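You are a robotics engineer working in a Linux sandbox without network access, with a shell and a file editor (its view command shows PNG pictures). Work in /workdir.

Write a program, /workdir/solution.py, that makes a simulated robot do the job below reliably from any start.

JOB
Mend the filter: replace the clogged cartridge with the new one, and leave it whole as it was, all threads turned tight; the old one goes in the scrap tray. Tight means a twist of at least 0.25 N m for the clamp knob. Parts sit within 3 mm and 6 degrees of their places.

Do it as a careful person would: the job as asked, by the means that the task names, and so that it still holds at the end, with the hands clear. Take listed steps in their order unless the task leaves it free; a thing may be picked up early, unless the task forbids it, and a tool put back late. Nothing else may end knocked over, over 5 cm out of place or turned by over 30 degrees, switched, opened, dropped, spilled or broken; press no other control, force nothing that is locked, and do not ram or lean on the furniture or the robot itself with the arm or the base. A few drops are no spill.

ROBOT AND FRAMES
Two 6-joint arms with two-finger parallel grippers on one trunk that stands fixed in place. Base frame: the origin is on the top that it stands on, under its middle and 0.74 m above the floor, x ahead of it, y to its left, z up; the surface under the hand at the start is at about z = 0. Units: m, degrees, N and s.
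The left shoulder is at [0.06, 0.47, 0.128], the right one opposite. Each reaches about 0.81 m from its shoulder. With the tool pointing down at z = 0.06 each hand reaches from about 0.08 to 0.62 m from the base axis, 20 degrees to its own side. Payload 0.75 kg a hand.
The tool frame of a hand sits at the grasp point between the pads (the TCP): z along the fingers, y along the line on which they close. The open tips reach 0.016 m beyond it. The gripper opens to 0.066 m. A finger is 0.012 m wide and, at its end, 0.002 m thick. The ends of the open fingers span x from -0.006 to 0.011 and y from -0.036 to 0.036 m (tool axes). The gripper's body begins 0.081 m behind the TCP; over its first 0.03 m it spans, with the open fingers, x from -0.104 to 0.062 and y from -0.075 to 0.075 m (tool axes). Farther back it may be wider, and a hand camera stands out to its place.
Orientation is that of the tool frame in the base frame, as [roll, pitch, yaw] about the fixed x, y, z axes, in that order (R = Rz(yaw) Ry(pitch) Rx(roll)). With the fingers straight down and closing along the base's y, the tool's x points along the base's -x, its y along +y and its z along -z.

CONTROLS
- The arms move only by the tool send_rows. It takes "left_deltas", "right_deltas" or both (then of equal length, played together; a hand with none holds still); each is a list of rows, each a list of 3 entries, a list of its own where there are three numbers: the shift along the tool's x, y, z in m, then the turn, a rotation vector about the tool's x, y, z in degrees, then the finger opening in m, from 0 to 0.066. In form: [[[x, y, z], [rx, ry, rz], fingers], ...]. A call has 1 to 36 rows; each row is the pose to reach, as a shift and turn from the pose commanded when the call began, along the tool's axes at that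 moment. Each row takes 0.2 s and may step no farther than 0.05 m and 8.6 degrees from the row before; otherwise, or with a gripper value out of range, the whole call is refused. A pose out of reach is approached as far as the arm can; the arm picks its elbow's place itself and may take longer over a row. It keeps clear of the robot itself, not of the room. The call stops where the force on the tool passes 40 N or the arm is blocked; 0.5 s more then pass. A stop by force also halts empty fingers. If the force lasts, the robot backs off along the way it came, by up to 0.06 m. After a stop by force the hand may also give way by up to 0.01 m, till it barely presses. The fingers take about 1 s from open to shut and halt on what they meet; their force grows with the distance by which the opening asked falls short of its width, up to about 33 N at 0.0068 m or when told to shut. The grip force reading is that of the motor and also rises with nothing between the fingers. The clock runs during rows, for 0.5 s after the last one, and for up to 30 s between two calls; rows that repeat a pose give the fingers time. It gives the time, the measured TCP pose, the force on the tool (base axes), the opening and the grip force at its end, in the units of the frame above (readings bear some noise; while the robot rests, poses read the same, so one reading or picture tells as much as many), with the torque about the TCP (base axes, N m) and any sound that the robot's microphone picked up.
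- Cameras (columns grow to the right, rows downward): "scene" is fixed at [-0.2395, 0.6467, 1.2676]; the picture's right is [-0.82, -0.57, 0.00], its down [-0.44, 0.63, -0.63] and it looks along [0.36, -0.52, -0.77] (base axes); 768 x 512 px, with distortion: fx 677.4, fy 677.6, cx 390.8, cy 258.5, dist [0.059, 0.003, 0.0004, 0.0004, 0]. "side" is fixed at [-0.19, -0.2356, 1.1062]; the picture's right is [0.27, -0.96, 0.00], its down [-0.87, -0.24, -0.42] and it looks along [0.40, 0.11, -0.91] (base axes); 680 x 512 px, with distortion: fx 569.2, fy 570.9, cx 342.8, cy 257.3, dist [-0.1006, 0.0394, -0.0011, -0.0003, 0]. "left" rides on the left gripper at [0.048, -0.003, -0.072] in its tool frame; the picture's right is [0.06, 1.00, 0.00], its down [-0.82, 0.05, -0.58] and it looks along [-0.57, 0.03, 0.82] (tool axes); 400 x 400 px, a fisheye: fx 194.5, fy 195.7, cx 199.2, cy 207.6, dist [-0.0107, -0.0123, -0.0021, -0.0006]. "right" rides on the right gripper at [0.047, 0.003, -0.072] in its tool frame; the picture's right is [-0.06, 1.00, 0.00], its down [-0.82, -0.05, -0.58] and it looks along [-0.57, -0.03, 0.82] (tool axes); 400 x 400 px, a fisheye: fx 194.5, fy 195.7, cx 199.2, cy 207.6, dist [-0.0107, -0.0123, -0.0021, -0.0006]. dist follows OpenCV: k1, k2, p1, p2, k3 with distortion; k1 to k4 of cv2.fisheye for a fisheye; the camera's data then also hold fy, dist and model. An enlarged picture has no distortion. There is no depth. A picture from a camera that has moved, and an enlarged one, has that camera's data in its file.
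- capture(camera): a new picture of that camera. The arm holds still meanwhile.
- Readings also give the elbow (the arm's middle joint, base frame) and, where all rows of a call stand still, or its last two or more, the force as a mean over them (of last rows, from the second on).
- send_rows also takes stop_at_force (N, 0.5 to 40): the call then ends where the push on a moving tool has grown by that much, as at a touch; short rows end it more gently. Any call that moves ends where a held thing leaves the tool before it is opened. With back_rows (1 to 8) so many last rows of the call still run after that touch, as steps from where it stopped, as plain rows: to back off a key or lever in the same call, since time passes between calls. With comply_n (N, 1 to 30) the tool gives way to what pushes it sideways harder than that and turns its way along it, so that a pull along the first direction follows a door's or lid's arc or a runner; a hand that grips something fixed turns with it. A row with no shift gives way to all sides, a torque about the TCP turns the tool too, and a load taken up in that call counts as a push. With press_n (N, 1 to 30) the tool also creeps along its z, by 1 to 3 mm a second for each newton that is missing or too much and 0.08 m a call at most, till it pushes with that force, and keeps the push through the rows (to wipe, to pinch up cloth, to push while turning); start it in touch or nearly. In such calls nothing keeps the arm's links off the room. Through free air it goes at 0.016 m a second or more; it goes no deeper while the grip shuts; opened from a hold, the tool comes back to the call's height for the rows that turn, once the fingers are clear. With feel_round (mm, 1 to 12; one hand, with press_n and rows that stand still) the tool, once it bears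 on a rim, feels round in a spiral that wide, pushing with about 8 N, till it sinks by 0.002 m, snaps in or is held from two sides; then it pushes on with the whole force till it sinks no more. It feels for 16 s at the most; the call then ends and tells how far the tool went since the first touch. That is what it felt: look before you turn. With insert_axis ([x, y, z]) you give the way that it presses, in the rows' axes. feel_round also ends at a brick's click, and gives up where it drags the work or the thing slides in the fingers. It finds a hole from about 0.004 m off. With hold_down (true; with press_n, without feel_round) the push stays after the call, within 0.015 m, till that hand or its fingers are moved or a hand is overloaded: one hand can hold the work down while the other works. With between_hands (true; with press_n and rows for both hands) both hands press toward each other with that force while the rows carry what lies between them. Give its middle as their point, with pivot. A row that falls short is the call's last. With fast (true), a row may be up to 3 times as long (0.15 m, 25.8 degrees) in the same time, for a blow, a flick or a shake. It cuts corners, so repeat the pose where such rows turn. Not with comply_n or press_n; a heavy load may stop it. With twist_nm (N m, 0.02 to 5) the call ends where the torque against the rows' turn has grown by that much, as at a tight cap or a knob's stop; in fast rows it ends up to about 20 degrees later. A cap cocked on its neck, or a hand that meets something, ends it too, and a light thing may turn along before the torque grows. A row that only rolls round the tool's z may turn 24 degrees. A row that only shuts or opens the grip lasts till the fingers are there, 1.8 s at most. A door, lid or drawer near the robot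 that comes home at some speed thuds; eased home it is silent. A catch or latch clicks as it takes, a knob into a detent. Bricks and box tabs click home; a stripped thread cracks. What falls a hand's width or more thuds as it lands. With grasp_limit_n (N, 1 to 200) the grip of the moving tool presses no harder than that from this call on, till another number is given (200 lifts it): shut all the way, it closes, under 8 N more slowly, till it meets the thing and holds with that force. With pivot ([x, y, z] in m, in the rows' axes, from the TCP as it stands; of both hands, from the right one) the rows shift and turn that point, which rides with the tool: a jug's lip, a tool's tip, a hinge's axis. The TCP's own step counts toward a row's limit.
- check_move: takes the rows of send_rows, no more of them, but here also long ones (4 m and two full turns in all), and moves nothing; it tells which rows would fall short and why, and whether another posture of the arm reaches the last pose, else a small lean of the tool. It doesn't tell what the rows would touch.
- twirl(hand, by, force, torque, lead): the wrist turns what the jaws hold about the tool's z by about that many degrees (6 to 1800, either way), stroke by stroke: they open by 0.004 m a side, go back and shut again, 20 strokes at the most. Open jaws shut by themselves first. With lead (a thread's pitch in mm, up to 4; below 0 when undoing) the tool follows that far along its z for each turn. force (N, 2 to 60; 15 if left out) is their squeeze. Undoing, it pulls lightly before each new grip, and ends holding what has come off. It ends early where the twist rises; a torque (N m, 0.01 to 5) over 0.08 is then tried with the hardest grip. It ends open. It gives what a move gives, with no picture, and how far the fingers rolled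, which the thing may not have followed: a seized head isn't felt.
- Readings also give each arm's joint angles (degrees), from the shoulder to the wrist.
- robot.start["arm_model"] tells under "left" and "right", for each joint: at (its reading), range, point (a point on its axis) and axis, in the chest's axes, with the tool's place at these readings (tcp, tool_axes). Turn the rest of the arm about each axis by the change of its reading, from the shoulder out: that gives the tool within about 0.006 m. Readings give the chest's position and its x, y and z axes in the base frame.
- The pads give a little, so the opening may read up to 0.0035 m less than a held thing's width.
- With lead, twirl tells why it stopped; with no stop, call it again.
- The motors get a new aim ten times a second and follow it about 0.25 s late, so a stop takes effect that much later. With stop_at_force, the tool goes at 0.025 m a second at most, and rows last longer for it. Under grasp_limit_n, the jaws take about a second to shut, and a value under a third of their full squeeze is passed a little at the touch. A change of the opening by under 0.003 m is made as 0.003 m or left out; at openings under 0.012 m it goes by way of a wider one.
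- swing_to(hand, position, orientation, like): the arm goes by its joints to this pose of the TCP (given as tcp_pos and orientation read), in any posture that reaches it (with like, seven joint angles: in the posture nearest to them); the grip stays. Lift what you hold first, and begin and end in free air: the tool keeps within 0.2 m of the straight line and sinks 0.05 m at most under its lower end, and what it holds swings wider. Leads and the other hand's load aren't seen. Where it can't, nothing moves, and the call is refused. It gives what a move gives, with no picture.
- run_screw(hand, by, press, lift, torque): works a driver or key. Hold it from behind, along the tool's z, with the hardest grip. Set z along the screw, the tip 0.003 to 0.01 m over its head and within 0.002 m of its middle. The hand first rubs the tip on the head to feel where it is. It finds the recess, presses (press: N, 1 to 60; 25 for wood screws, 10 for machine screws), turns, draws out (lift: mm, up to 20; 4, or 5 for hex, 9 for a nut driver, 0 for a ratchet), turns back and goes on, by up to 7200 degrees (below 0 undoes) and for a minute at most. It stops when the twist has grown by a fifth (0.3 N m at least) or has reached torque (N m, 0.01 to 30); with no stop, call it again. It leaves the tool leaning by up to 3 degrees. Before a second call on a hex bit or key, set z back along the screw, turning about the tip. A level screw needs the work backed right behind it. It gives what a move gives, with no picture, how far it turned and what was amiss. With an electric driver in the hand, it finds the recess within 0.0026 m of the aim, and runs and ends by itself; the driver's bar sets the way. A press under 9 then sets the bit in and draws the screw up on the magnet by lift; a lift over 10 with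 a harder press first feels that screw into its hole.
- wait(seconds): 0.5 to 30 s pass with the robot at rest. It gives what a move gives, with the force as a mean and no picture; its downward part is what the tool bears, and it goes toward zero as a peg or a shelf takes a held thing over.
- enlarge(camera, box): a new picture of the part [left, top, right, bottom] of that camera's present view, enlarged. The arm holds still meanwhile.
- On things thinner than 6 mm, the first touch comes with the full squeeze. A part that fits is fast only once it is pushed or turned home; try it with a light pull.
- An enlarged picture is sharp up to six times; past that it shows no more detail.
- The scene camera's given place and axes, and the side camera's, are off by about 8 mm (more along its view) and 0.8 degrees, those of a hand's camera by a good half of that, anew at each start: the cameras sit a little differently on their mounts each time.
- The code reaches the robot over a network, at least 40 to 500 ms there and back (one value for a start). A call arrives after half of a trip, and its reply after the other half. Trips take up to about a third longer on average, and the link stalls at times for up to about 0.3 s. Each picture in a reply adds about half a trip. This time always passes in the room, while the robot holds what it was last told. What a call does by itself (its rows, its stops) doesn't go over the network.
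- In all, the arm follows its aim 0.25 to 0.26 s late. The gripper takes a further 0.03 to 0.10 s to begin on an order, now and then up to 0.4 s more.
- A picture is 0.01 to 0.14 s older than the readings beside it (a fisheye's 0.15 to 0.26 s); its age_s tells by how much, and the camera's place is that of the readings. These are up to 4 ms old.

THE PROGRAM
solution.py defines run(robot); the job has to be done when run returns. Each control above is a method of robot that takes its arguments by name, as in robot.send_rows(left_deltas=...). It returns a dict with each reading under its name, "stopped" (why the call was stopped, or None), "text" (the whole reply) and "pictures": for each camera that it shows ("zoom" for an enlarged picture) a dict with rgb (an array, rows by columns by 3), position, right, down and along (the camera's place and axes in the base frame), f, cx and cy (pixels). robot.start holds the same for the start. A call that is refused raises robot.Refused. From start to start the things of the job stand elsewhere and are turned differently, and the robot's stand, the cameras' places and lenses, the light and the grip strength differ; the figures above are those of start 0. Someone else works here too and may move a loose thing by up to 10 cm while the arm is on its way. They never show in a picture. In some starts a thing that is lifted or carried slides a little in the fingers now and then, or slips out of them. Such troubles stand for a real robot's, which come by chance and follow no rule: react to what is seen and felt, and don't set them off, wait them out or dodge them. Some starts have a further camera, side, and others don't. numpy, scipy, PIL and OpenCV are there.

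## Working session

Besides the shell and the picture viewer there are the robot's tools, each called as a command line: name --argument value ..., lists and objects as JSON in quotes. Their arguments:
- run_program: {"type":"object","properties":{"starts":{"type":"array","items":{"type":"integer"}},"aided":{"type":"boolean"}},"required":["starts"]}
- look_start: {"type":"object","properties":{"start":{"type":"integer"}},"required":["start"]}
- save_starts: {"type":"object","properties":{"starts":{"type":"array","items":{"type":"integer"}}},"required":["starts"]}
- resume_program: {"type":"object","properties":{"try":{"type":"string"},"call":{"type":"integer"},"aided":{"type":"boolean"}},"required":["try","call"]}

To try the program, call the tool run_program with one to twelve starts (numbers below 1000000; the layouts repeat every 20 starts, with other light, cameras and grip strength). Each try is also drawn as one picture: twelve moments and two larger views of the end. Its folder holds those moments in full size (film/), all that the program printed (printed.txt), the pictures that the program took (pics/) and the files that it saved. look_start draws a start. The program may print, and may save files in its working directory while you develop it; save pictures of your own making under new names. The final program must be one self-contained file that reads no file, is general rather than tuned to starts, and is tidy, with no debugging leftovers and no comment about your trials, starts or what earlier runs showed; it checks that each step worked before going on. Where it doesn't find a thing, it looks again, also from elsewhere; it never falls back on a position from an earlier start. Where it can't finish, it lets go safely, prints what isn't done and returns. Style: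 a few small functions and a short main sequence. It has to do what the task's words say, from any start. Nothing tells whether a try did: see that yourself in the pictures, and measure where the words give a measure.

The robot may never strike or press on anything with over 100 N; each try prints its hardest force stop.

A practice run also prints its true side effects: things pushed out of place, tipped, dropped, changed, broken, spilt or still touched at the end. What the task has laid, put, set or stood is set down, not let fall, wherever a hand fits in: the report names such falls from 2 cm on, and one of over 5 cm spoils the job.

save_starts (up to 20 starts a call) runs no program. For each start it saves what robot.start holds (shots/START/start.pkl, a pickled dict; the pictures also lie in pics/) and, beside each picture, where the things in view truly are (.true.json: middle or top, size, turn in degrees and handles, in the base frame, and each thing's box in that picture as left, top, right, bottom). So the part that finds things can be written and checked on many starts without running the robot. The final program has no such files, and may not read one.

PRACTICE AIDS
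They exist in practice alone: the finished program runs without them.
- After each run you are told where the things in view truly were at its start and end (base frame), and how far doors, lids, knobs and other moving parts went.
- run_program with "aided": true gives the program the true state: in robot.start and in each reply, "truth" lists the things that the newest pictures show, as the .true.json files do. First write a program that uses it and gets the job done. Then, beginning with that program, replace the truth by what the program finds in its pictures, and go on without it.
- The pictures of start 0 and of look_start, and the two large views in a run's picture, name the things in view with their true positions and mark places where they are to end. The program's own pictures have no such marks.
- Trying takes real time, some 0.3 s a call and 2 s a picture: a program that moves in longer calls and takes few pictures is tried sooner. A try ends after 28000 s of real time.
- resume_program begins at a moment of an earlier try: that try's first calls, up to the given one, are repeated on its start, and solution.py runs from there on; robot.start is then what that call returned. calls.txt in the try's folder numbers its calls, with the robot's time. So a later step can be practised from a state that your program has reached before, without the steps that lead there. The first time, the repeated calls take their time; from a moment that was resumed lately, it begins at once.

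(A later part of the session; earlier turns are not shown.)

```bash
cd /workdir && ls && wc -l src/* && cat src/a_core.py src/b_vision.py
```

```text
__pycache__
base.py
build.sh
cal.py
cal2.py
cal7.pkl
cal7b.pkl
dump.py
fing.py
fing2.py
fr.py
fr2.py
fr_all.pkl
kin.py
lay.py
m1.py
m2.py
m3.py
m4.py
m5.py
mont.py
moves.py
off.py
old
pics
plot.py
reach.py
rect.py
runs
sf.py
sfm.py
shots
showlog.py
solution.py
src
st.py
start0
t1.py
t2.py
t3.py
tl.py
v
  266 src/a_core.py
  221 src/b_vision.py
   39 src/c_calib.py
  176 src/d_hand.py
   47 src/dev.py
  357 src/e_job.py
 1106 total
from contextlib import suppress

import cv2
import numpy as np
from scipy import ndimage
from scipy.optimize import least_squares
from scipy.spatial.transform import Rotation

UP = np.array([0.0, 0.0, 1.0])
OPEN = 0.066


class Failed(Exception):
    """A step could not be done."""


class Missing(Exception):
    """The job cannot go on."""


def unit(v):
    return v / np.linalg.norm(v, axis=-1, keepdims=True)


def turn(vector):
    return Rotation.from_rotvec(vector).as_matrix()


def turn_between(a, b):
    return Rotation.from_matrix(b @ a.T).as_rotvec()


def at(point, z):
    return np.array([point[0], point[1], z])


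def level(heading):
    return np.array([np.cos(heading), np.sin(heading), 0.0])


def apart(a, b):
    return np.hypot((a - b)[..., 0], (a - b)[..., 1])


def bend(a, b):
    """The least turn that takes direction a to direction b."""
    return Rotation.align_vectors([b], [a])[0].as_matrix()


def downward(heading, tilt=0.0, roll=0.0):
    """Tool axes that point down, tilted towards the heading and rolled about the fingers."""
    return Rotation.from_euler("ZYZ", [heading, np.pi - tilt, roll]).as_matrix()


class View:
    """An undistorted picture with the place and axes of its camera."""

    def __init__(self, picture, origin=None, axes=None):
        self.rgb = np.asarray(picture["rgb"], np.float32)
        self.f, self.centre = picture["f"], np.array([picture["cx"], picture["cy"]]) - 0.5
        self.origin, self.axes = camera_pose(picture) if origin is None else (origin, axes)
        self.hidden = np.pad(np.zeros(self.rgb[1:-1, 1:-1].shape[:2], np.uint8), 1, constant_values=1)

    def pixels(self, points):
        local = (points - self.origin) @ self.axes
        return self.centre + self.f * local[..., :2] / np.maximum(local[..., 2:], 1e-3)

    def rays(self, pixels):
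        xy = (pixels - self.centre) / self.f
        return unit(np.concatenate([xy, np.ones_like(xy[..., :1])], -1)) @ self.axes.T

    def colours(self, pixels):
        return cv2.remap(self.rgb, pixels.astype(np.float32), None, cv2.INTER_LINEAR, borderMode=cv2.BORDER_REPLICATE)

    def hide(self, solid):
        hull = cv2.convexHull(np.clip(self.pixels(solid), -9000, 9000).astype(np.int32))
        cv2.fillConvexPoly(self.hidden, hull, 1)
        cv2.polylines(self.hidden, [hull], True, 1, int(self.f / 60) + 2)

    def cells(self, pixels):
        inside = np.clip(pixels + 0.5, 0, np.array(self.hidden.shape[::-1]) - 1).astype(int)
        return inside[..., 1], inside[..., 0]

    def shows(self, pixels):
        return self.hidden[self.cells(pixels)] == 0


def camera_pose(picture):
    axes = np.array([picture["right"], picture["down"], picture["along"]]).T
    return np.array(picture["position"]), Rotation.from_matrix(axes).as_matrix()


def enlarge(robot, camera, local):
    """An enlarged picture that covers the points, given in the camera's axes."""
    lens = robot.start["pictures"][camera]
    off = np.hypot(local[:, 0], local[:, 1]) + 1e-9
    angle = np.arctan2(off, local[:, 2])
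    reach = angle if lens.get("model") == "fisheye" else np.tan(np.minimum(angle, 1.2))
    pixels = local[:, :2] * (lens["f"] * reach / off)[:, None] + [lens["cx"], lens["cy"]]
    size = np.array(np.shape(lens["rgb"])[1::-1])
    low = np.clip(pixels.min(0), 0, size - 24)
    high = np.clip(pixels.max(0), low + 24, size)
    return robot.enlarge(camera=camera, box=[int(v) for v in (*low, *high)])["pictures"]["zoom"]


def ball(centre, radius):
    corners = np.mgrid[-1:2, -1:2, -1:2].reshape(3, -1).T
    return centre + radius * unit(corners[corners.any(1)])


JOINTS = [0, 1, 3, 4, 5, 6]
SAG = np.radians([0, -0.5, -0.9, 0, 0.1, 0])
FRICTION = np.radians([0.3, 0.5, 0.55, 0.05, 0.05, 0.3])
MARGINS = np.radians([[5, -5], [5, -5], [14, -5], [65, -65], [125, -4], [8, -8]])
FINGER = 0.001 * np.array([[-21.3, 5.4, -40], [-1.4, 0, 16], [8.5, 0, 16], [8.5, 1.45, 16.2], [20.2, 25.4, -40], [-21.3, 25.4, -40]])


def fingers(width):
    finger = FINGER + [0, width / 2, 0]
    return finger, finger * [1, -1, 1]


class Arm:
    def __init__(self, robot, side):
        self.robot, self.side, self.opening, self.held = robot, side, OPEN, None
        model, chest = robot.start["arm_model"][side], np.array(robot.start["chest position"])
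        self.signs = np.array([-1, 1, 1, 1, 1, 1] if model["axis"][0][2] < 0 else [1, 1, 1, 1, 1, -1])
        self.home = np.radians(model["at"])[JOINTS] * self.signs
        self.limits = np.radians(model["range"])[JOINTS] + MARGINS
        self.pivots = np.array(model["point"])[JOINTS] + chest
        self.hinges = unit(np.array(model["axis"])[JOINTS]) * self.signs[:, None]
        self.home_pose = np.array(model["tcp"]) + chest, Rotation.from_matrix(np.array(model["tool_axes"]).T).as_matrix()
        origin, axes = camera_pose(robot.start["pictures"][side])
        self.mount = (origin - self.home_pose[0]) @ self.home_pose[1], self.home_pose[1].T @ axes
        self.shoulder, self.error = self.pivots[1], np.zeros(12)
        self.read(robot.start)
        self.aim = self.q + SAG

    def chain(self, q):
        R, t, hinges, pivots = np.eye(3), np.zeros(3), [], []
        for hinge, pivot, step in zip(self.hinges, self.pivots, turn(self.hinges * (q - self.home)[:, None])):
            hinges.append(R @ hinge)
            pivots.append(R @ pivot + t)
            R, t = R @ step, t + R @ (pivot - step @ pivot)
        p = R @ self.home_pose[0] + t
        return p, R @ self.home_pose[1], np.hstack([np.cross(hinges, p - pivots), hinges]).T

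    def solve(self, p, R, q):
        for _ in range(40):
            now, axes, jacobian = self.chain(q)
            miss = np.r_[p - now, turn_between(axes, R)]
            if np.abs(miss).max() < 1e-6:
                return q
            step = np.linalg.solve(jacobian.T @ jacobian + 1e-6 * np.eye(6), jacobian.T @ miss)
            q = q + step * min(1, 0.4 / np.abs(step).max())
        raise Failed(f"the {self.side} hand cannot reach {np.round(p, 3)}")

    def joints(self, p, R, near=None):
        return self.solve(p, R, (self.q if near is None else near) + self.error[:6]) - self.error[:6]

    def posture(self, p, R):
        """The joint angles for a pose with the elbow up, or None where it is out of reach."""
        try:
            q = self.joints(p, R, self.joints(p - 0.2 * (R[:, 2] + UP), downward(self.heading(p)),
                                              np.array([self.heading(p), 0.3, 1.4, 0, 1.4, 0])))
        except Failed:
            return None
        q = (q + np.pi) % (2 * np.pi) - np.pi
        return q if np.all((self.limits[:, 0] < q) & (q < self.limits[:, 1])) else None

    def pose(self):
        return self.chain(self.q + self.error[:6])[:2]

    def camera(self, q, error):
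        p, R, _ = self.chain(q + error[:6])
        return p + R @ (self.mount[0] + error[6:9]), R @ turn(error[9:12]) @ self.mount[1]

    def heading(self, point):
        return np.arctan2(point[1] - self.shoulder[1], point[0] - self.shoulder[0])

    def read(self, reply):
        get = lambda name: reply[f"{self.side}_{name}"]
        R = Rotation.from_euler("xyz", get("orientation"), degrees=True).as_matrix()
        self.q = self.solve(np.array(get("tcp_pos")), R, np.radians(get("joint angles"))[JOINTS] * self.signs)
        self.force, self.moment = np.array(get("ft_force")), np.array(get("moment"))
        self.width = get("gripper_width")
        self.stopped = reply["stopped"] or ("the move fell short" if "out of reach" in reply["text"] else "")

    def send(self, aims, free=True, **options):
        p0, R0, _ = self.chain(self.aim)
        rows = []
        for aim in aims:
            p, R, _ = self.chain(aim)
            rows.append([((p - p0) @ R0).tolist(), np.degrees(turn_between(R0, R) @ R0).tolist(), self.opening])
        before = self.q
        self.read(self.robot.send_rows(**{f"{self.side}_deltas": rows}, **options))
        self.aim = aims[-1]
        if self.stopped:
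            self.aim = self.q + SAG * ("fell short" in self.stopped)
        elif free:
            moved = self.q - before
            lead = np.clip(self.aim - self.q - SAG, -1.5 * FRICTION, 1.5 * FRICTION)
            self.aim = self.q + SAG + np.where(np.abs(moved) > 0.003, (lead + FRICTION * np.sign(moved)) / 2, lead)
        if self.held:
            part, (p, R) = self.held, self.pose()
            part.put(p + R @ self.held_top, R @ self.held_axis)
            if self.width < part.radius or "left the tool" in self.stopped:
                self.held = None
                raise Failed(f"the {part.name} slipped from the fingers")
        if self.stopped and not options:
            raise Failed(self.stopped)

    def move(self, p, R, speed=0.15, free=True, **options):
        """Go along a straight line, leading each joint by its friction."""
        p0 = self.pose()[0]
        goal = self.posture(p, R)
        goal = self.joints(p, R) if goal is None else goal
        count = int(max(np.linalg.norm(p - p0) / (0.2 * speed), np.abs(goal - self.q).sum() / 0.12)) + 1
        q, lead, aims = self.q, self.aim - self.q - SAG, []
        for share in np.arange(1, count + 1) / count:
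            axes = self.chain(self.q + self.error[:6] + share * (goal - self.q))[1]
            q, last = self.joints(p0 + share * (p - p0), axes, q), q
            lead = lead + np.minimum(np.abs(q - last) / 0.002, 0.8) * (FRICTION * np.sign(q - last) - lead)
            aims.append(q + SAG + lead)
        aims.append(aims[-1])
        for first in range(0, len(aims), 36):
            self.send(aims[first:first + 36], free and first + 36 >= len(aims), **options)

    def roll(self, angle, **options):
        """Turn the last joint to this angle."""
        count = int(abs(angle - self.q[5]) / 0.35) + 1
        self.send([np.r_[self.aim[:5], a] for a in np.linspace(self.aim[5], angle, count + 1)[1:]], False, **options)

    def grip(self, opening):
        self.opening, self.held = opening, None
        self.send([self.aim], free=False)

    def hold(self, part):
        """From now on the part rides with the hand, as it lies at present."""
        p, R = self.pose()
        self.held, self.held_top, self.held_axis = part, (part.top - p) @ R, part.axis @ R

    def settle(self, p, R, tip=np.zeros(3), within=0.0005):
        goal = p + R @ tip
        for _ in range(12):
            now, axes, jacobian = self.chain(self.q + self.error[:6])
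            miss = goal - now - axes @ tip
            step = self.joints(p, R) - self.q
            coarse = np.abs(step) > np.radians([0.25, 0.3, 0.3, 0, 0, 1.5])
            coarse[3:5] = False
            if not coarse.any() and np.hypot(*miss[:2]) < within:
                return True
            levers = jacobian[:3] + np.cross(jacobian[3:].T, axes @ tip).T
            step = step * coarse
            step[3:5] = 0.75 * np.linalg.solve(levers[:2, 3:5], (miss - levers @ step)[:2])
            slack = np.maximum(FRICTION - np.sign(step) * (self.aim - self.q - SAG), 0) * np.sign(step)
            self.send([self.aim + step + np.minimum(np.abs(step) / 0.002, 0.7) * slack])
        return False

    def look(self, points):
        origin, axes = self.camera(self.q, self.error)
        view = View(enlarge(self.robot, self.side, (points - origin) @ axes), origin, axes)
        p, R = self.pose()
        for finger in fingers(self.width):
            view.hide(p + finger @ R.T)
        return view


def ramp(value, low, high):
    return np.clip((value - low) / (high - low), 0, 1)


def blueness(rgb):
    return ramp((rgb[..., 2] - rgb[..., 0]) / (rgb[..., 2] + rgb[..., 0] + 20), 0.1, 0.22)


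def redness(rgb):
    return ramp((rgb[..., 0] - rgb[..., 1]) / (rgb[..., 0] + rgb[..., 1] + 20), 0.17, 0.3)


def greyness(rgb):
    return 1 - ramp(np.ptp(rgb, axis=-1) / (rgb.sum(-1) + 30), 0.04, 0.08)


def plainness(rgb):
    brass = ramp((rgb[..., 1] - rgb[..., 2]) / (rgb[..., 1] + rgb[..., 2] + 20), 0.22, 0.32)
    return 1 - np.max([blueness(rgb), redness(rgb), brass], 0)


class Part:
    """A round part with a bore, sized in mm. Each circle is an edge: (depth, radius, end face 1 or -1, on the wall)."""

    def __init__(self, name, circles, tint, radius, waist, height, seat, grip, reversible=False):
        self.name, self.tint, self.reversible = name, tint, reversible
        self.radius, self.waist, self.height, self.seat, self.grip = 0.001 * np.array([radius, waist, height, seat, grip])
        self.circles = np.array(circles) * [0.001, 0.001, 1, 1]
        self.top, self.axis, self.rider = None, UP, None

    def put(self, top, axis):
        self.top, self.middle, self.axis = top, top - 0.5 * self.height * axis, axis
        if self.rider:
            self.rider.put(top + self.rider.height * axis, axis)

    def resting(self, spot, axis):
        """Where the top is when the part rests on the spot with this axis."""
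        return spot + UP * (0.5 * self.height if abs(axis[2]) > 0.7 else self.radius) + 0.5 * self.height * axis

    def stances(self, spot):
        axes = [UP] + [-UP] * (not self.reversible) + [level(a) for a in np.radians(range(0, 360, 10))]
        return [(self.resting(spot, axis), axis) for axis in axes]

    def solid(self):
        rim = self.top + self.radius * np.array([level(a)[:2] for a in np.radians(range(0, 360, 20))]) @ across(self.axis)
        return np.vstack([rim, rim - self.height * self.axis] + ([self.rider.solid()] if self.rider else []))

    def outline(self, tops, axes, eye, count):
        """For each pose: points on the edges, their tangents, which of them the eye sees, and points in the top."""
        tops, axes = tops[:, None], axes[:, None]
        above = ((eye - tops) * axes).sum(-1)
        near = eye - tops - above[..., None] * axes
        away, near, side = np.linalg.norm(near, axis=-1), unit(near), np.cross(axes, unit(near))
        spoke = lambda angle: np.cos(angle)[..., None] * near + np.sin(angle)[..., None] * side
        depth, radius, face, wall = np.repeat(self.circles, count, 0).T
        angle = np.arange(len(depth)) * 2 * np.pi / count
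        facing = np.maximum(0.3 * face * (above + depth), wall * (away * np.cos(angle) - radius))
        graze = np.arccos(np.minimum(self.radius / away, 1)) * (-1) ** np.arange(16)
        flank = np.linspace(0.1, 0.9, 16) * depth[wall > 0].max()
        points = np.hstack([radius[:, None] * spoke(angle) - depth[:, None] * axes, self.waist * spoke(graze) - flank[:, None] * axes])
        seen = np.hstack([facing > 0.05 * np.hypot(away, above + depth), away - self.radius > 0.3 * np.abs(above + flank)])
        face = tops - 0.002 * axes + 0.7 * self.radius * spoke(np.arange(6) * np.pi / 3)
        return tops + points, np.hstack([spoke(angle + np.pi / 2), np.repeat(axes, 16, 1)]), seen, face


class Tray:
    """The scrap tray; its top is the middle of its rim and its axis runs along it."""

    name, tint, top, axis = "scrap tray", staticmethod(greyness), None, None
    half_length, half_width, radius, height, floor = 0.072, 0.062, 0.085, 0.035, 0.004

    def stances(self, spot):
        return [(at(spot, self.height), level(a)) for a in np.radians(range(0, 180, 6))]

    def surrounds(self, points):
        local = (points - self.top) @ np.array([self.axis, np.cross(UP, self.axis)]).T
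        return np.all(np.abs(local) < [self.half_length + 0.002, self.half_width + 0.002])

    def outline(self, tops, axes, eye, count):
        sides = np.repeat([[1, 0], [-1, 0], [0, 1], [0, -1]], count, 0)
        rim = (sides + np.tile(np.linspace(-0.8, 0.8, count), 4)[:, None] * sides[:, ::-1]) * [self.half_length, self.half_width]
        frames, tops = np.stack([axes, np.cross(UP, axes)], 1), tops[:, None]
        return tops + rim @ frames, sides[:, ::-1] @ frames, np.ones((len(tops), len(rim)), bool), tops + 0.85 * rim @ frames


def filter_parts():
    knob = [(0, 4.35, 1, 0), (0.5, 19, 1, 1), (0, 18.5, 0, 1), (14.5, 19, -1, 1), (20, 10, -1, 0), (20, 4.35, -1, 0)]
    bowl = [(0, 4.8, 1, 0), (0.5, 29, 1, 1), (0, 28.5, 0, 1), (8, 29, -1, 1), (94, 29, -1, 1), (98, 29, -1, 1), (104, 28.5, -1, 1)]
    ring = [(1, 4.8, 1, 0), (0, 5.8, 1, 0), (0.5, 13, 1, 1), (0, 12.5, 0, 1), (19.5, 13, -1, 1)]
    hood = [(0, 4.8, 1, 0), (0.4, 23, 1, 1), (2.7, 23, 0, 1), (5.5, 23, 0, 1), (27, 23, -1, 1), (27, 21.6, -1, 0), (3, 4.8, -0.2, 0)]
    cartridge = [(1.5, 4.8, 1, 0), (0, 6.3, 1, 0), (0.5, 19, 1, 1), (0, 18.5, 0, 1), (5, 19, 0, 1), (67, 19, 0, 1), (71.5, 19, -1, 1)]
    return (Part("clamp knob", knob, blueness, radius=19, waist=19, height=20, seat=154, grip=-1),
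            Part("bowl", bowl, plainness, radius=29, waist=28.5, height=104, seat=134, grip=8),
            Part("spacer ring", ring, redness, radius=13, waist=13, height=20, seat=125, grip=-1, reversible=True),
            Part("strainer hood", hood, plainness, radius=23, waist=22, height=27, seat=105, grip=4),
            Part("clogged cartridge", cartridge, plainness, radius=19, waist=19, height=72, seat=102, grip=10, reversible=True),
            Part("new cartridge", cartridge, blueness, radius=19, waist=19, height=72, seat=102, grip=10, reversible=True))


def across(axis):
    u = unit(np.cross(axis, [1.0, 0, 0] if abs(axis[0]) < 0.8 else [0, 1.0, 0]))
    return np.array([u, np.cross(axis, u)])


def grid(half, step):
    count = int(half / step)
    return np.mgrid[-count:count + 1, -count:count + 1].transpose(1, 2, 0) * step


def edge_maps(view, slack):
    """For eight directions, how clearly an edge runs that way within slack pixels."""
    smooth = cv2.GaussianBlur(view.rgb, None, max(0.8, 0.3 * slack))
    down, right = np.gradient(np.log(smooth + 15), axis=(0, 1))
    tensor = ((down - 1j * right) ** 2).sum(-1) / ((down ** 2 + right ** 2).sum(-1) + 0.025 ** 2)
    disc = np.uint8(np.linalg.norm(grid(slack, 1), axis=-1) <= 0.7 * slack)
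    maps = [np.float32((tensor * np.exp(-0.25j * np.pi * k)).real) for k in range(8)]
    return np.array([cv2.GaussianBlur(cv2.dilate(m, disc) + 0.5 * cv2.erode(m, disc).clip(None, 0), None, 0.5 * slack) for m in maps])


def match(view, thing, poses, search, rise):
    """The best fit to the thing's edges and colour near any of the (top, axis) poses, as score, top and axis."""
    ray = poses[0][0] - view.origin
    step, scale = max(0.001, search / 40), view.f / np.linalg.norm(ray)
    maps, tint = edge_maps(view, max(step * scale, 1.5)), thing.tint(view.rgb)
    likely = ndimage.maximum_filter(tint * maps.max(0) > 0.4, int(2 * thing.radius * scale) + 1)
    shifts = ((grid(search, step) @ across(unit(ray)))[..., None, :] + np.linspace(-0.6, 0.6, 41)[:, None] * ray).reshape(-1, 3)
    shifts = shifts[(apart(shifts, 0) <= search) & (np.abs(shifts[:, 2]) <= rise)]
    best = (0, *poses[0])
    for top, axis in poses:
        tops = top + shifts[likely[view.cells(view.pixels(top + shifts))]]
        points, tangents, facing, face = thing.outline(tops, np.tile(axis, (len(tops), 1)), view.origin, 14)
        pixels = view.pixels(points)
        way = view.pixels(points + 1e-4 * tangents) - pixels
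        direction = np.round(np.arctan2(way[..., 1], way[..., 0]) * 8 / np.pi).astype(int) % 8
        shown = facing & view.shows(pixels)
        scores = (maps[(direction, *view.cells(pixels))] * shown).sum(1) / np.maximum(shown.sum(1), 0.7 * facing.sum(1))
        scores *= ramp(tint[view.cells(view.pixels(face))].mean(1), 0, 0.6)
        if scores.max(initial=0) > best[0]:
            best = scores.max(), tops[scores.argmax()], axis
    return best


def edge_offsets(view, pixels, normals, reach):
    """How far along each normal the nearest clear edge lies, in pixels, and whether there is one."""
    steps = np.arange(-int(2 * reach) - 4, int(2 * reach) + 5) * 0.5
    line = pixels[:, None] + steps[:, None] * normals[:, None]
    beside = normals[:, None, ::-1] * [1, -1]
    profile = np.mean([view.colours(line + k * beside) for k in (-1.5, 0, 1.5)], 0)
    slope = np.linalg.norm(ndimage.gaussian_filter1d(profile, 2, 1, order=1), axis=-1)
    slope /= profile.mean((1, 2))[:, None] + 30
    before, middle, after = slope[:, :-2], slope[:, 1:-1], slope[:, 2:]
    peaks = (middle > before) & (middle >= after) & (middle > 0.005)
    merit = peaks * np.sqrt(np.minimum(middle, 0.04)) * np.exp(-(steps[1:-1] / reach) ** 2)
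    k = np.arange(len(pixels)), merit.argmax(1)
    shift = 0.25 * (before[k] - after[k]) / np.minimum(before[k] - 2 * middle[k] + after[k], -1e-9)
    return steps[1:-1][k[1]] + shift * peaks[k], peaks[k] & view.shows(pixels)


def fit_outline(view, part, top, axis, lean):
    """Refine a part's top and axis on its edges; lean is how far the axis may be off. Also gives the share found."""
    points, tangents, seen, _ = part.outline(top[None], axis[None], view.origin, 72)
    points, tangents, frame = points[seen] - top, tangents[seen], across(axis)
    millimetre = 0.001 * view.f / ((top - view.origin) @ view.axes[:, 2])
    placed = lambda x, p: top + x[:3] * 0.001 + p @ turn(lean * x[3:] @ frame).T
    x = np.zeros(5)
    for reach in np.maximum(np.array([2.0, 2.0, 1.2, 0.7, 0.5]) * millimetre, 1.5):
        pixels = view.pixels(placed(x, points))
        normals = unit(view.pixels(placed(x, points + 1e-4 * tangents)) - pixels)[:, ::-1] * [-1, 1]
        offsets, found = edge_offsets(view, pixels, normals, reach)
        misses = lambda x: ((view.pixels(placed(x, points)) - pixels) * normals).sum(1) - offsets
        x = least_squares(lambda x: np.r_[misses(x)[found] / (0.25 * reach), 0.05 * x[:3], x[3:]], x, loss="cauchy").x
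    agree = found & (np.abs(misses(x)) < max(0.35 * millimetre, 0.8))
    fit_outline.last = (pixels + normals * offsets[:, None], view.pixels(placed(x, points)), agree, -misses(x) / millimetre, np.nonzero(seen[0])[0] // 72)
    share = (found * np.exp(-(misses(x) / max(0.4 * millimetre, 1.0)) ** 2)).sum() / max(view.shows(pixels).sum(), 60)
    return share, top + x[:3] * 0.001, turn(lean * x[3:] @ frame) @ axis, fit_outline.last


def recognise(view, part, poses, search, lean=0.02, rise=0.015):
    """Look for the part near any of the poses and put it where it is; tells whether it was seen."""
    score, rough, axis = match(view, part, poses, search, rise)
    if abs(axis[2]) < 0.7:
        score, rough, axis = match(view, part, [(rough, turn(a * UP) @ axis) for a in np.radians(range(-12, 13, 3))], 0.008, 0.008)
    fits = [fit_outline(view, part, rough + depth * (rough - view.origin), axis, lean) for depth in (-0.04, -0.02, 0, 0.02, 0.04)]
    share, top, axis, fit_outline.last = max(fits, key=lambda fit: fit[0])
    seen(part, top, axis, score, share, poses, search)
    if score < 0.5 or share < 0.6 or not any(abs(top[2] - t[2]) < rise + 0.005 and axis @ a > 0.9 for t, a in poses):
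        return False
    part.put(top, axis)
    return True


def recognise_tray(view, tray, poses, search):
    score, top, axis = match(view, tray, poses, search, 0.012)
    note('tray', score, top, axis)
    if score > 0.7:
        tray.top, tray.axis = at(top, tray.height), axis
    return score > 0.7


class Table:
    """A map of the table top: room is the distance to the border of what was seen bare, below zero outside it."""

    def __init__(self):
        self.cells = grid(0.8, 0.005) @ np.eye(2, 3)
        self.room = np.full(self.cells.shape[:2], -1.0)

    def add(self, view):
        detail = np.abs(ndimage.gaussian_laplace(np.log(view.rgb.mean(-1) + 15), 1.3))
        regions, _ = ndimage.label(ndimage.minimum_filter(detail < max(0.015, 7 * np.median(detail)), 15))
        widest = ndimage.maximum_filter(regions == np.bincount(regions.ravel(), minlength=2)[1:].argmax() + 1, 19)
        pixels = view.pixels(self.cells)
        bare = (self.room > 0) | (widest[view.cells(pixels)] & view.shows(pixels))
        bare = ndimage.binary_closing(bare, iterations=2)
        self.room = 0.005 * (ndimage.distance_transform_edt(bare) - ndimage.distance_transform_edt(~bare))

    def heights(self, points):
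        """How high things may stand under the points, if they rise steeply from the bare table."""
        room = ndimage.map_coordinates(self.room, (points - self.cells[0, 0])[:, :2].T / 0.005, order=1, mode="nearest")
        return np.clip(-1.6 * room, 0, 0.27)
```

```bash
cd /workdir && cat src/c_calib.py src/d_hand.py
```

```text
def find_fingers(arm, view):
    """Where the TCP lies in the camera's axes, from the outline of the fingertips."""
    grey = view.rgb.mean(-1)
    dark = grey < (np.percentile(grey, 3) + np.percentile(grey, 60)) / 2
    distance = ndimage.distance_transform_edt(~dark) - ndimage.distance_transform_edt(dark)
    distance = ndimage.gaussian_filter(distance - 0.5 * np.sign(distance), 1)
    places = np.r_[np.linspace(0.6, 0.98, 12), np.linspace(1.1, 2.9, 20), np.linspace(3.02, 3.3, 12)]
    edge = np.vstack([np.array([np.interp(places, range(6), c) for c in finger.T]).T for finger in fingers(arm.width)])

    def misses(shift):
        local = (edge - arm.mount[0] - 0.001 * shift) @ arm.mount[1]
        pixels = view.centre + view.f * local[:, :2] / local[:, 2:]
        return ndimage.map_coordinates(distance, pixels.T[::-1], order=1, mode="nearest")

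    fits = [least_squares(misses, least_squares(misses, guess, loss="soft_l1").x, loss="cauchy")
            for guess in ([0.0, 0, 0], [4.0, 4, 0], [4.0, -4, 0], [-4.0, 4, 0], [-4.0, -4, 0])]
    best = min(fits, key=lambda fit: fit.cost)
    note('fingers', best.x, np.median(np.abs(best.fun)))
    return -(arm.mount[0] + 0.001 * best.x) @ arm.mount[1]


def fit_errors(arm, tcp, sights, target):
    spreads = np.r_[np.radians([1, 0.7, 0.7, 4, 4, 4]), [0.005] * 3, np.radians([0.4] * 3), 0.015, 0.015, 0.0003]

    def misses(x):
        error, point = (x * spreads)[:12], target + (x * spreads)[12:]
        seen = -(arm.mount[0] + error[6:9]) @ turn(error[9:]) @ arm.mount[1]
        rows = [x, (seen - tcp) / 0.0003]
        for q, local in sights:
            origin, axes = arm.camera(q, error)
            ray = unit(local)
            rows.append(np.vstack([across(ray) / 0.00025, ray / 0.001]) @ ((point - origin) @ axes - local))
        return np.concatenate(rows)

    fit = least_squares(misses, np.r_[arm.error, 0, 0, 0] / spreads)
    arm.error = (fit.x * spreads)[:12]
    return target + (fit.x * spreads)[12:], np.abs(fit.fun[18:]).max()


ROD_TIP, CLEAR = 0.149, 0.17
BODY = np.mgrid[-0.104:0.062:9j, -0.075:0.075:9j, -0.081:-0.141:3j].reshape(3, -1).T


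def leant(arm, point, R, degrees):
    return turn(np.radians(degrees) * level(arm.heading(point) - np.pi / 2)) @ R


def raised(arm, p, R, z):
    """The pose lifted to z, leaning outwards as far as the reach demands."""
    for lean in (0, 8, 16, 24, 32):
        for back in (0, 0.02, 0.05, 0.09):
            pose = at(p, max(z, p[2])) - back * level(arm.heading(p)) * (lean > 10), leant(arm, p, R, lean)
            if arm.posture(*pose) is not None:
                return pose
    raise Failed(f"the hand cannot get over {np.round(p, 3)}")


def travel(arm, p, R):
    """Go to the pose over the top of everything and round the mast."""
    now, axes = arm.pose()
    if apart(p, now) > 0.035 or np.linalg.norm(turn_between(axes, R)) > 0.2:
        high = CLEAR + (max(arm.held.height - arm.held.grip, 0.03) if arm.held else 0.02)
        if now[2] < high - 0.012:
            arm.move(*raised(arm, now, axes, min(now[2] + 0.04, high - 0.005)), speed=0.08)
            arm.move(*raised(arm, now, axes, high))
        way = np.linspace(at(now, 0), at(p, 0), 9)
        nearest = apart(way, 0).argmin()
        if 0 < nearest < 8 and apart(way[nearest], 0) < 0.15:
            arm.move(*raised(arm, 0.18 * unit(way[nearest]), axes, max(high, min(now[2], p[2]))))
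        arm.move(*raised(arm, p, R, high))
        if p[2] >= high:
            return
    arm.move(p, R)


def creep(arm, p, R):
    """Go up or down to p in short steps; tells whether the hand got there without being held back."""
    start = arm.pose()[0][2]
    way = np.sign(p[2] - start)
    for z in np.linspace(start, p[2], int(abs(p[2] - start) / 0.003) + 2)[1:]:
        arm.move(at(p, z), R, free=False)
        note('   creep', round(z, 4), (arm.pose()[0] - at(p, z)) * 1000, arm.force)
        if not -13 < arm.force[2] < 9.5 or way * (z - arm.pose()[0][2]) > 0.007:
            return False
    return True


def lookout(arm, point):
    """A pose high up and clear of the mast from which the hand camera sees the point."""
    heading, distance = arm.heading(point), apart(point, arm.shoulder) + 0.04
    for reach in np.linspace(np.clip(distance, 0.22, 0.42), 0.22, 10):
        p = at(arm.shoulder + reach * level(heading), 0.305)
        if apart(p, np.array([-0.06, 0, 0])) > 0.2:
            return p, downward(heading, max(np.arctan2(distance - reach, 0.37 - point[2]), 0))


def sight(arm, part, search, lean=0.02):
    """Look closely round where the part is thought to be, and correct that; tells whether it is there."""
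    rider, pose = part.rider, (part.top, part.axis)
    view = arm.look(np.vstack([ball(point, 0.7 * search) for point in part.solid()]))
    if not rider:
        return recognise(view, part, [pose], search, lean)
    if not recognise(view, rider, [(rider.top, rider.axis)], search, lean):
        return False
    foot = rider.top - rider.height * rider.axis
    view.hide(rider.solid())
    share, top, axis, fit_outline.last = fit_outline(view, part, foot, rider.axis, 0.01)
    seen(part, top, axis, 1, share, [(foot, axis)], 0)
    part.put(top, axis)
    return share > 0.6 and apart(foot, top) < 0.0022


def regard(arm):
    """Measure how the part lies in the fingers."""
    if not sight(arm, arm.held, 0.01, 0.1):
        raise Failed(f"the {arm.held.name} does not sit right in the fingers")
    arm.hold(arm.held)


def carrying(arm, top, axis, R):
    """The pose nearest to R in which the held part has this top and axis."""
    R = bend(R @ arm.held_axis, axis) @ R
    return top - R @ arm.held_top, R


def gripping(part, R):
    """The pose near R that grips the part: near the top if it is upright, else in the middle."""
    if part.axis[2] > 0.998:
        return part.top - part.grip * UP, R
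    R = bend(R[:, 1], R[:, 1] - (R[:, 1] @ part.axis) * part.axis) @ R
    p = part.top - part.grip * part.axis if part.axis[2] > 0.7 else part.middle - R @ [0.003, 0, 0.008]
    lowest = (p + np.vstack(fingers(OPEN)) @ R.T)[:, 2].min()
    return p + max(part.solid()[:, 2].min() + 0.002 - lowest, 0) * UP, R


def grips(arm, part, to_turn):
    """Groups of grips in order of choice. The slanted ones allow a quarter turn before the part is set down."""
    if abs(part.axis[2]) > 0.7:
        yaws = arm.heading(part.middle) + np.radians(range(0, 360, 30))
    else:
        yaws = np.arctan2(-part.axis[1], -part.axis[0]) + np.array([0, np.pi])
    if to_turn:
        towards_foot = [yaw for yaw in yaws if part.reversible or level(yaw) @ part.axis < 0.7]
        yield [gripping(part, downward(yaw, *np.radians(slant))) for yaw in towards_foot for slant in ((51, 0), (39, 180))]
    for lean in (0, 15, 30, 45):
        hands = [leant(arm, part.middle, downward(yaw), lean) for yaw in yaws]
        yield [gripping(part, R) for R in hands if lean == 0 or abs(R[:, 1] @ part.axis) < 0.1]


def placings(arm, spots):
    """Groups of poses that set the held part down, upright if the grip allows it, else lying across the arm."""
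    for stance in (UP, None, -UP):
        for spot in spots:
            hands = [downward(arm.heading(spot) + yaw) for yaw in np.radians(range(0, 360, 15))]
            axes = [level(arm.heading(spot) + side) for side in np.radians([-110, -70, 70, 110])] if stance is None else [stance]
            poses = [carrying(arm, arm.held.resting(spot, axis), axis, R) for R in hands for axis in axes]
            yield [(p, R) for p, R in poses if R[2, 2] < -0.55 and (stance is UP or abs(R[2, 1]) < 0.15)]


def close_on(arm, part):
    arm.grip(0.0)
    note(arm.robot.n, 'close', part.name, arm.width)
    if abs(arm.width + 0.001 - 2 * part.radius) > 0.004:
        raise Failed(f"the fingers missed the {part.name}")
    arm.hold(part)


def let_go(arm):
    p, R = arm.pose()
    arm.send([arm.q + SAG], free=False)
    arm.grip(min(arm.width + 0.022, OPEN))
    arm.move(p - 0.04 * R[:, 2], R, speed=0.05)


def lower(arm, floor=0.0):
    """Set the held part down squarely on what is right below it."""
    part = arm.held
    axis = UP * np.sign(part.axis[2]) if abs(part.axis[2]) > 0.7 else unit(at(part.axis, 0))
    top = part.resting(at(part.middle, floor), axis)
    p, R = carrying(arm, top, axis, arm.pose()[1])
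    arm.move(p + 0.009 * UP, R, speed=0.05)
    creep(arm, p - 0.012 * UP, R)
    note(arm.robot.n, 'down', part.name, (part.top - top) * 1000)
    let_go(arm)
    part.put(at(part.top, top[2]), axis)


def calibrate(arm, part, height):
    """Find the offsets of the joints and of the hand camera from views of the fingers and of a part of known height."""
    heading, views, sights, guess, axis = arm.heading(part.top), [], [], at(part.top, height), part.axis
    part.put(guess, axis)
    arm.opening = OPEN
    for swing in (0.15 * np.sign(heading), 0):
        travel(arm, at(arm.shoulder + 0.26 * level(heading + swing), 0.3), downward(heading + swing))
        p, R = arm.pose()
        views.append(arm.look(p + np.array([[0, -0.046, -0.005], [0, 0.046, -0.005], [0.01, 0, 0.025]]) @ R.T))
    views[0].rgb = np.maximum(views[0].rgb, views[1].rgb)
    tcp = find_fingers(arm, views[0])
    for *angles, aside, z in [(0, 0, 0, 0, 254), (0, 0, 0, 0, 229), (0, 0, 45, 0, 204), (0, 0, -45, 0, 204), (15, 0, 0, 0, 214),
                              (-15, 0, 0, 0, 214), (0, 15, 0, 0, 214), (0, -15, 0, 0, 214), (0, 0, 0, 40, 194), (0, 0, 0, 0, 184)]:
        hands = [leant(arm, guess, downward(heading), lean) @ turn(np.radians(angles)) for lean in (0, 10, 20, 30, 40)]
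        poses = [(part.top - R @ [0.001 * aside, 0, 0.001 * z - height], R) for R in hands]
        for p, R in [pose for pose in poses if arm.posture(*pose) is not None][:1]:
            arm.move(p, R)
            if sight(arm, part, 0.025 if sights else 0.045, 0.05):
                origin, axes = arm.camera(arm.q, arm.error)
                sights.append((arm.q, (part.top - origin) @ axes))
                top, worst = fit_errors(arm, tcp, sights, guess)
                part.put(top, axis)
    note('cal', len(sights), part.top, worst if sights else 0, np.degrees(arm.error[:6]), arm.error[6:9] * 1e3)
    if len(sights) < 7 or worst > 6:
        arm.error = np.zeros(12)
        raise Failed(f"the {part.name} was not seen well enough")
```

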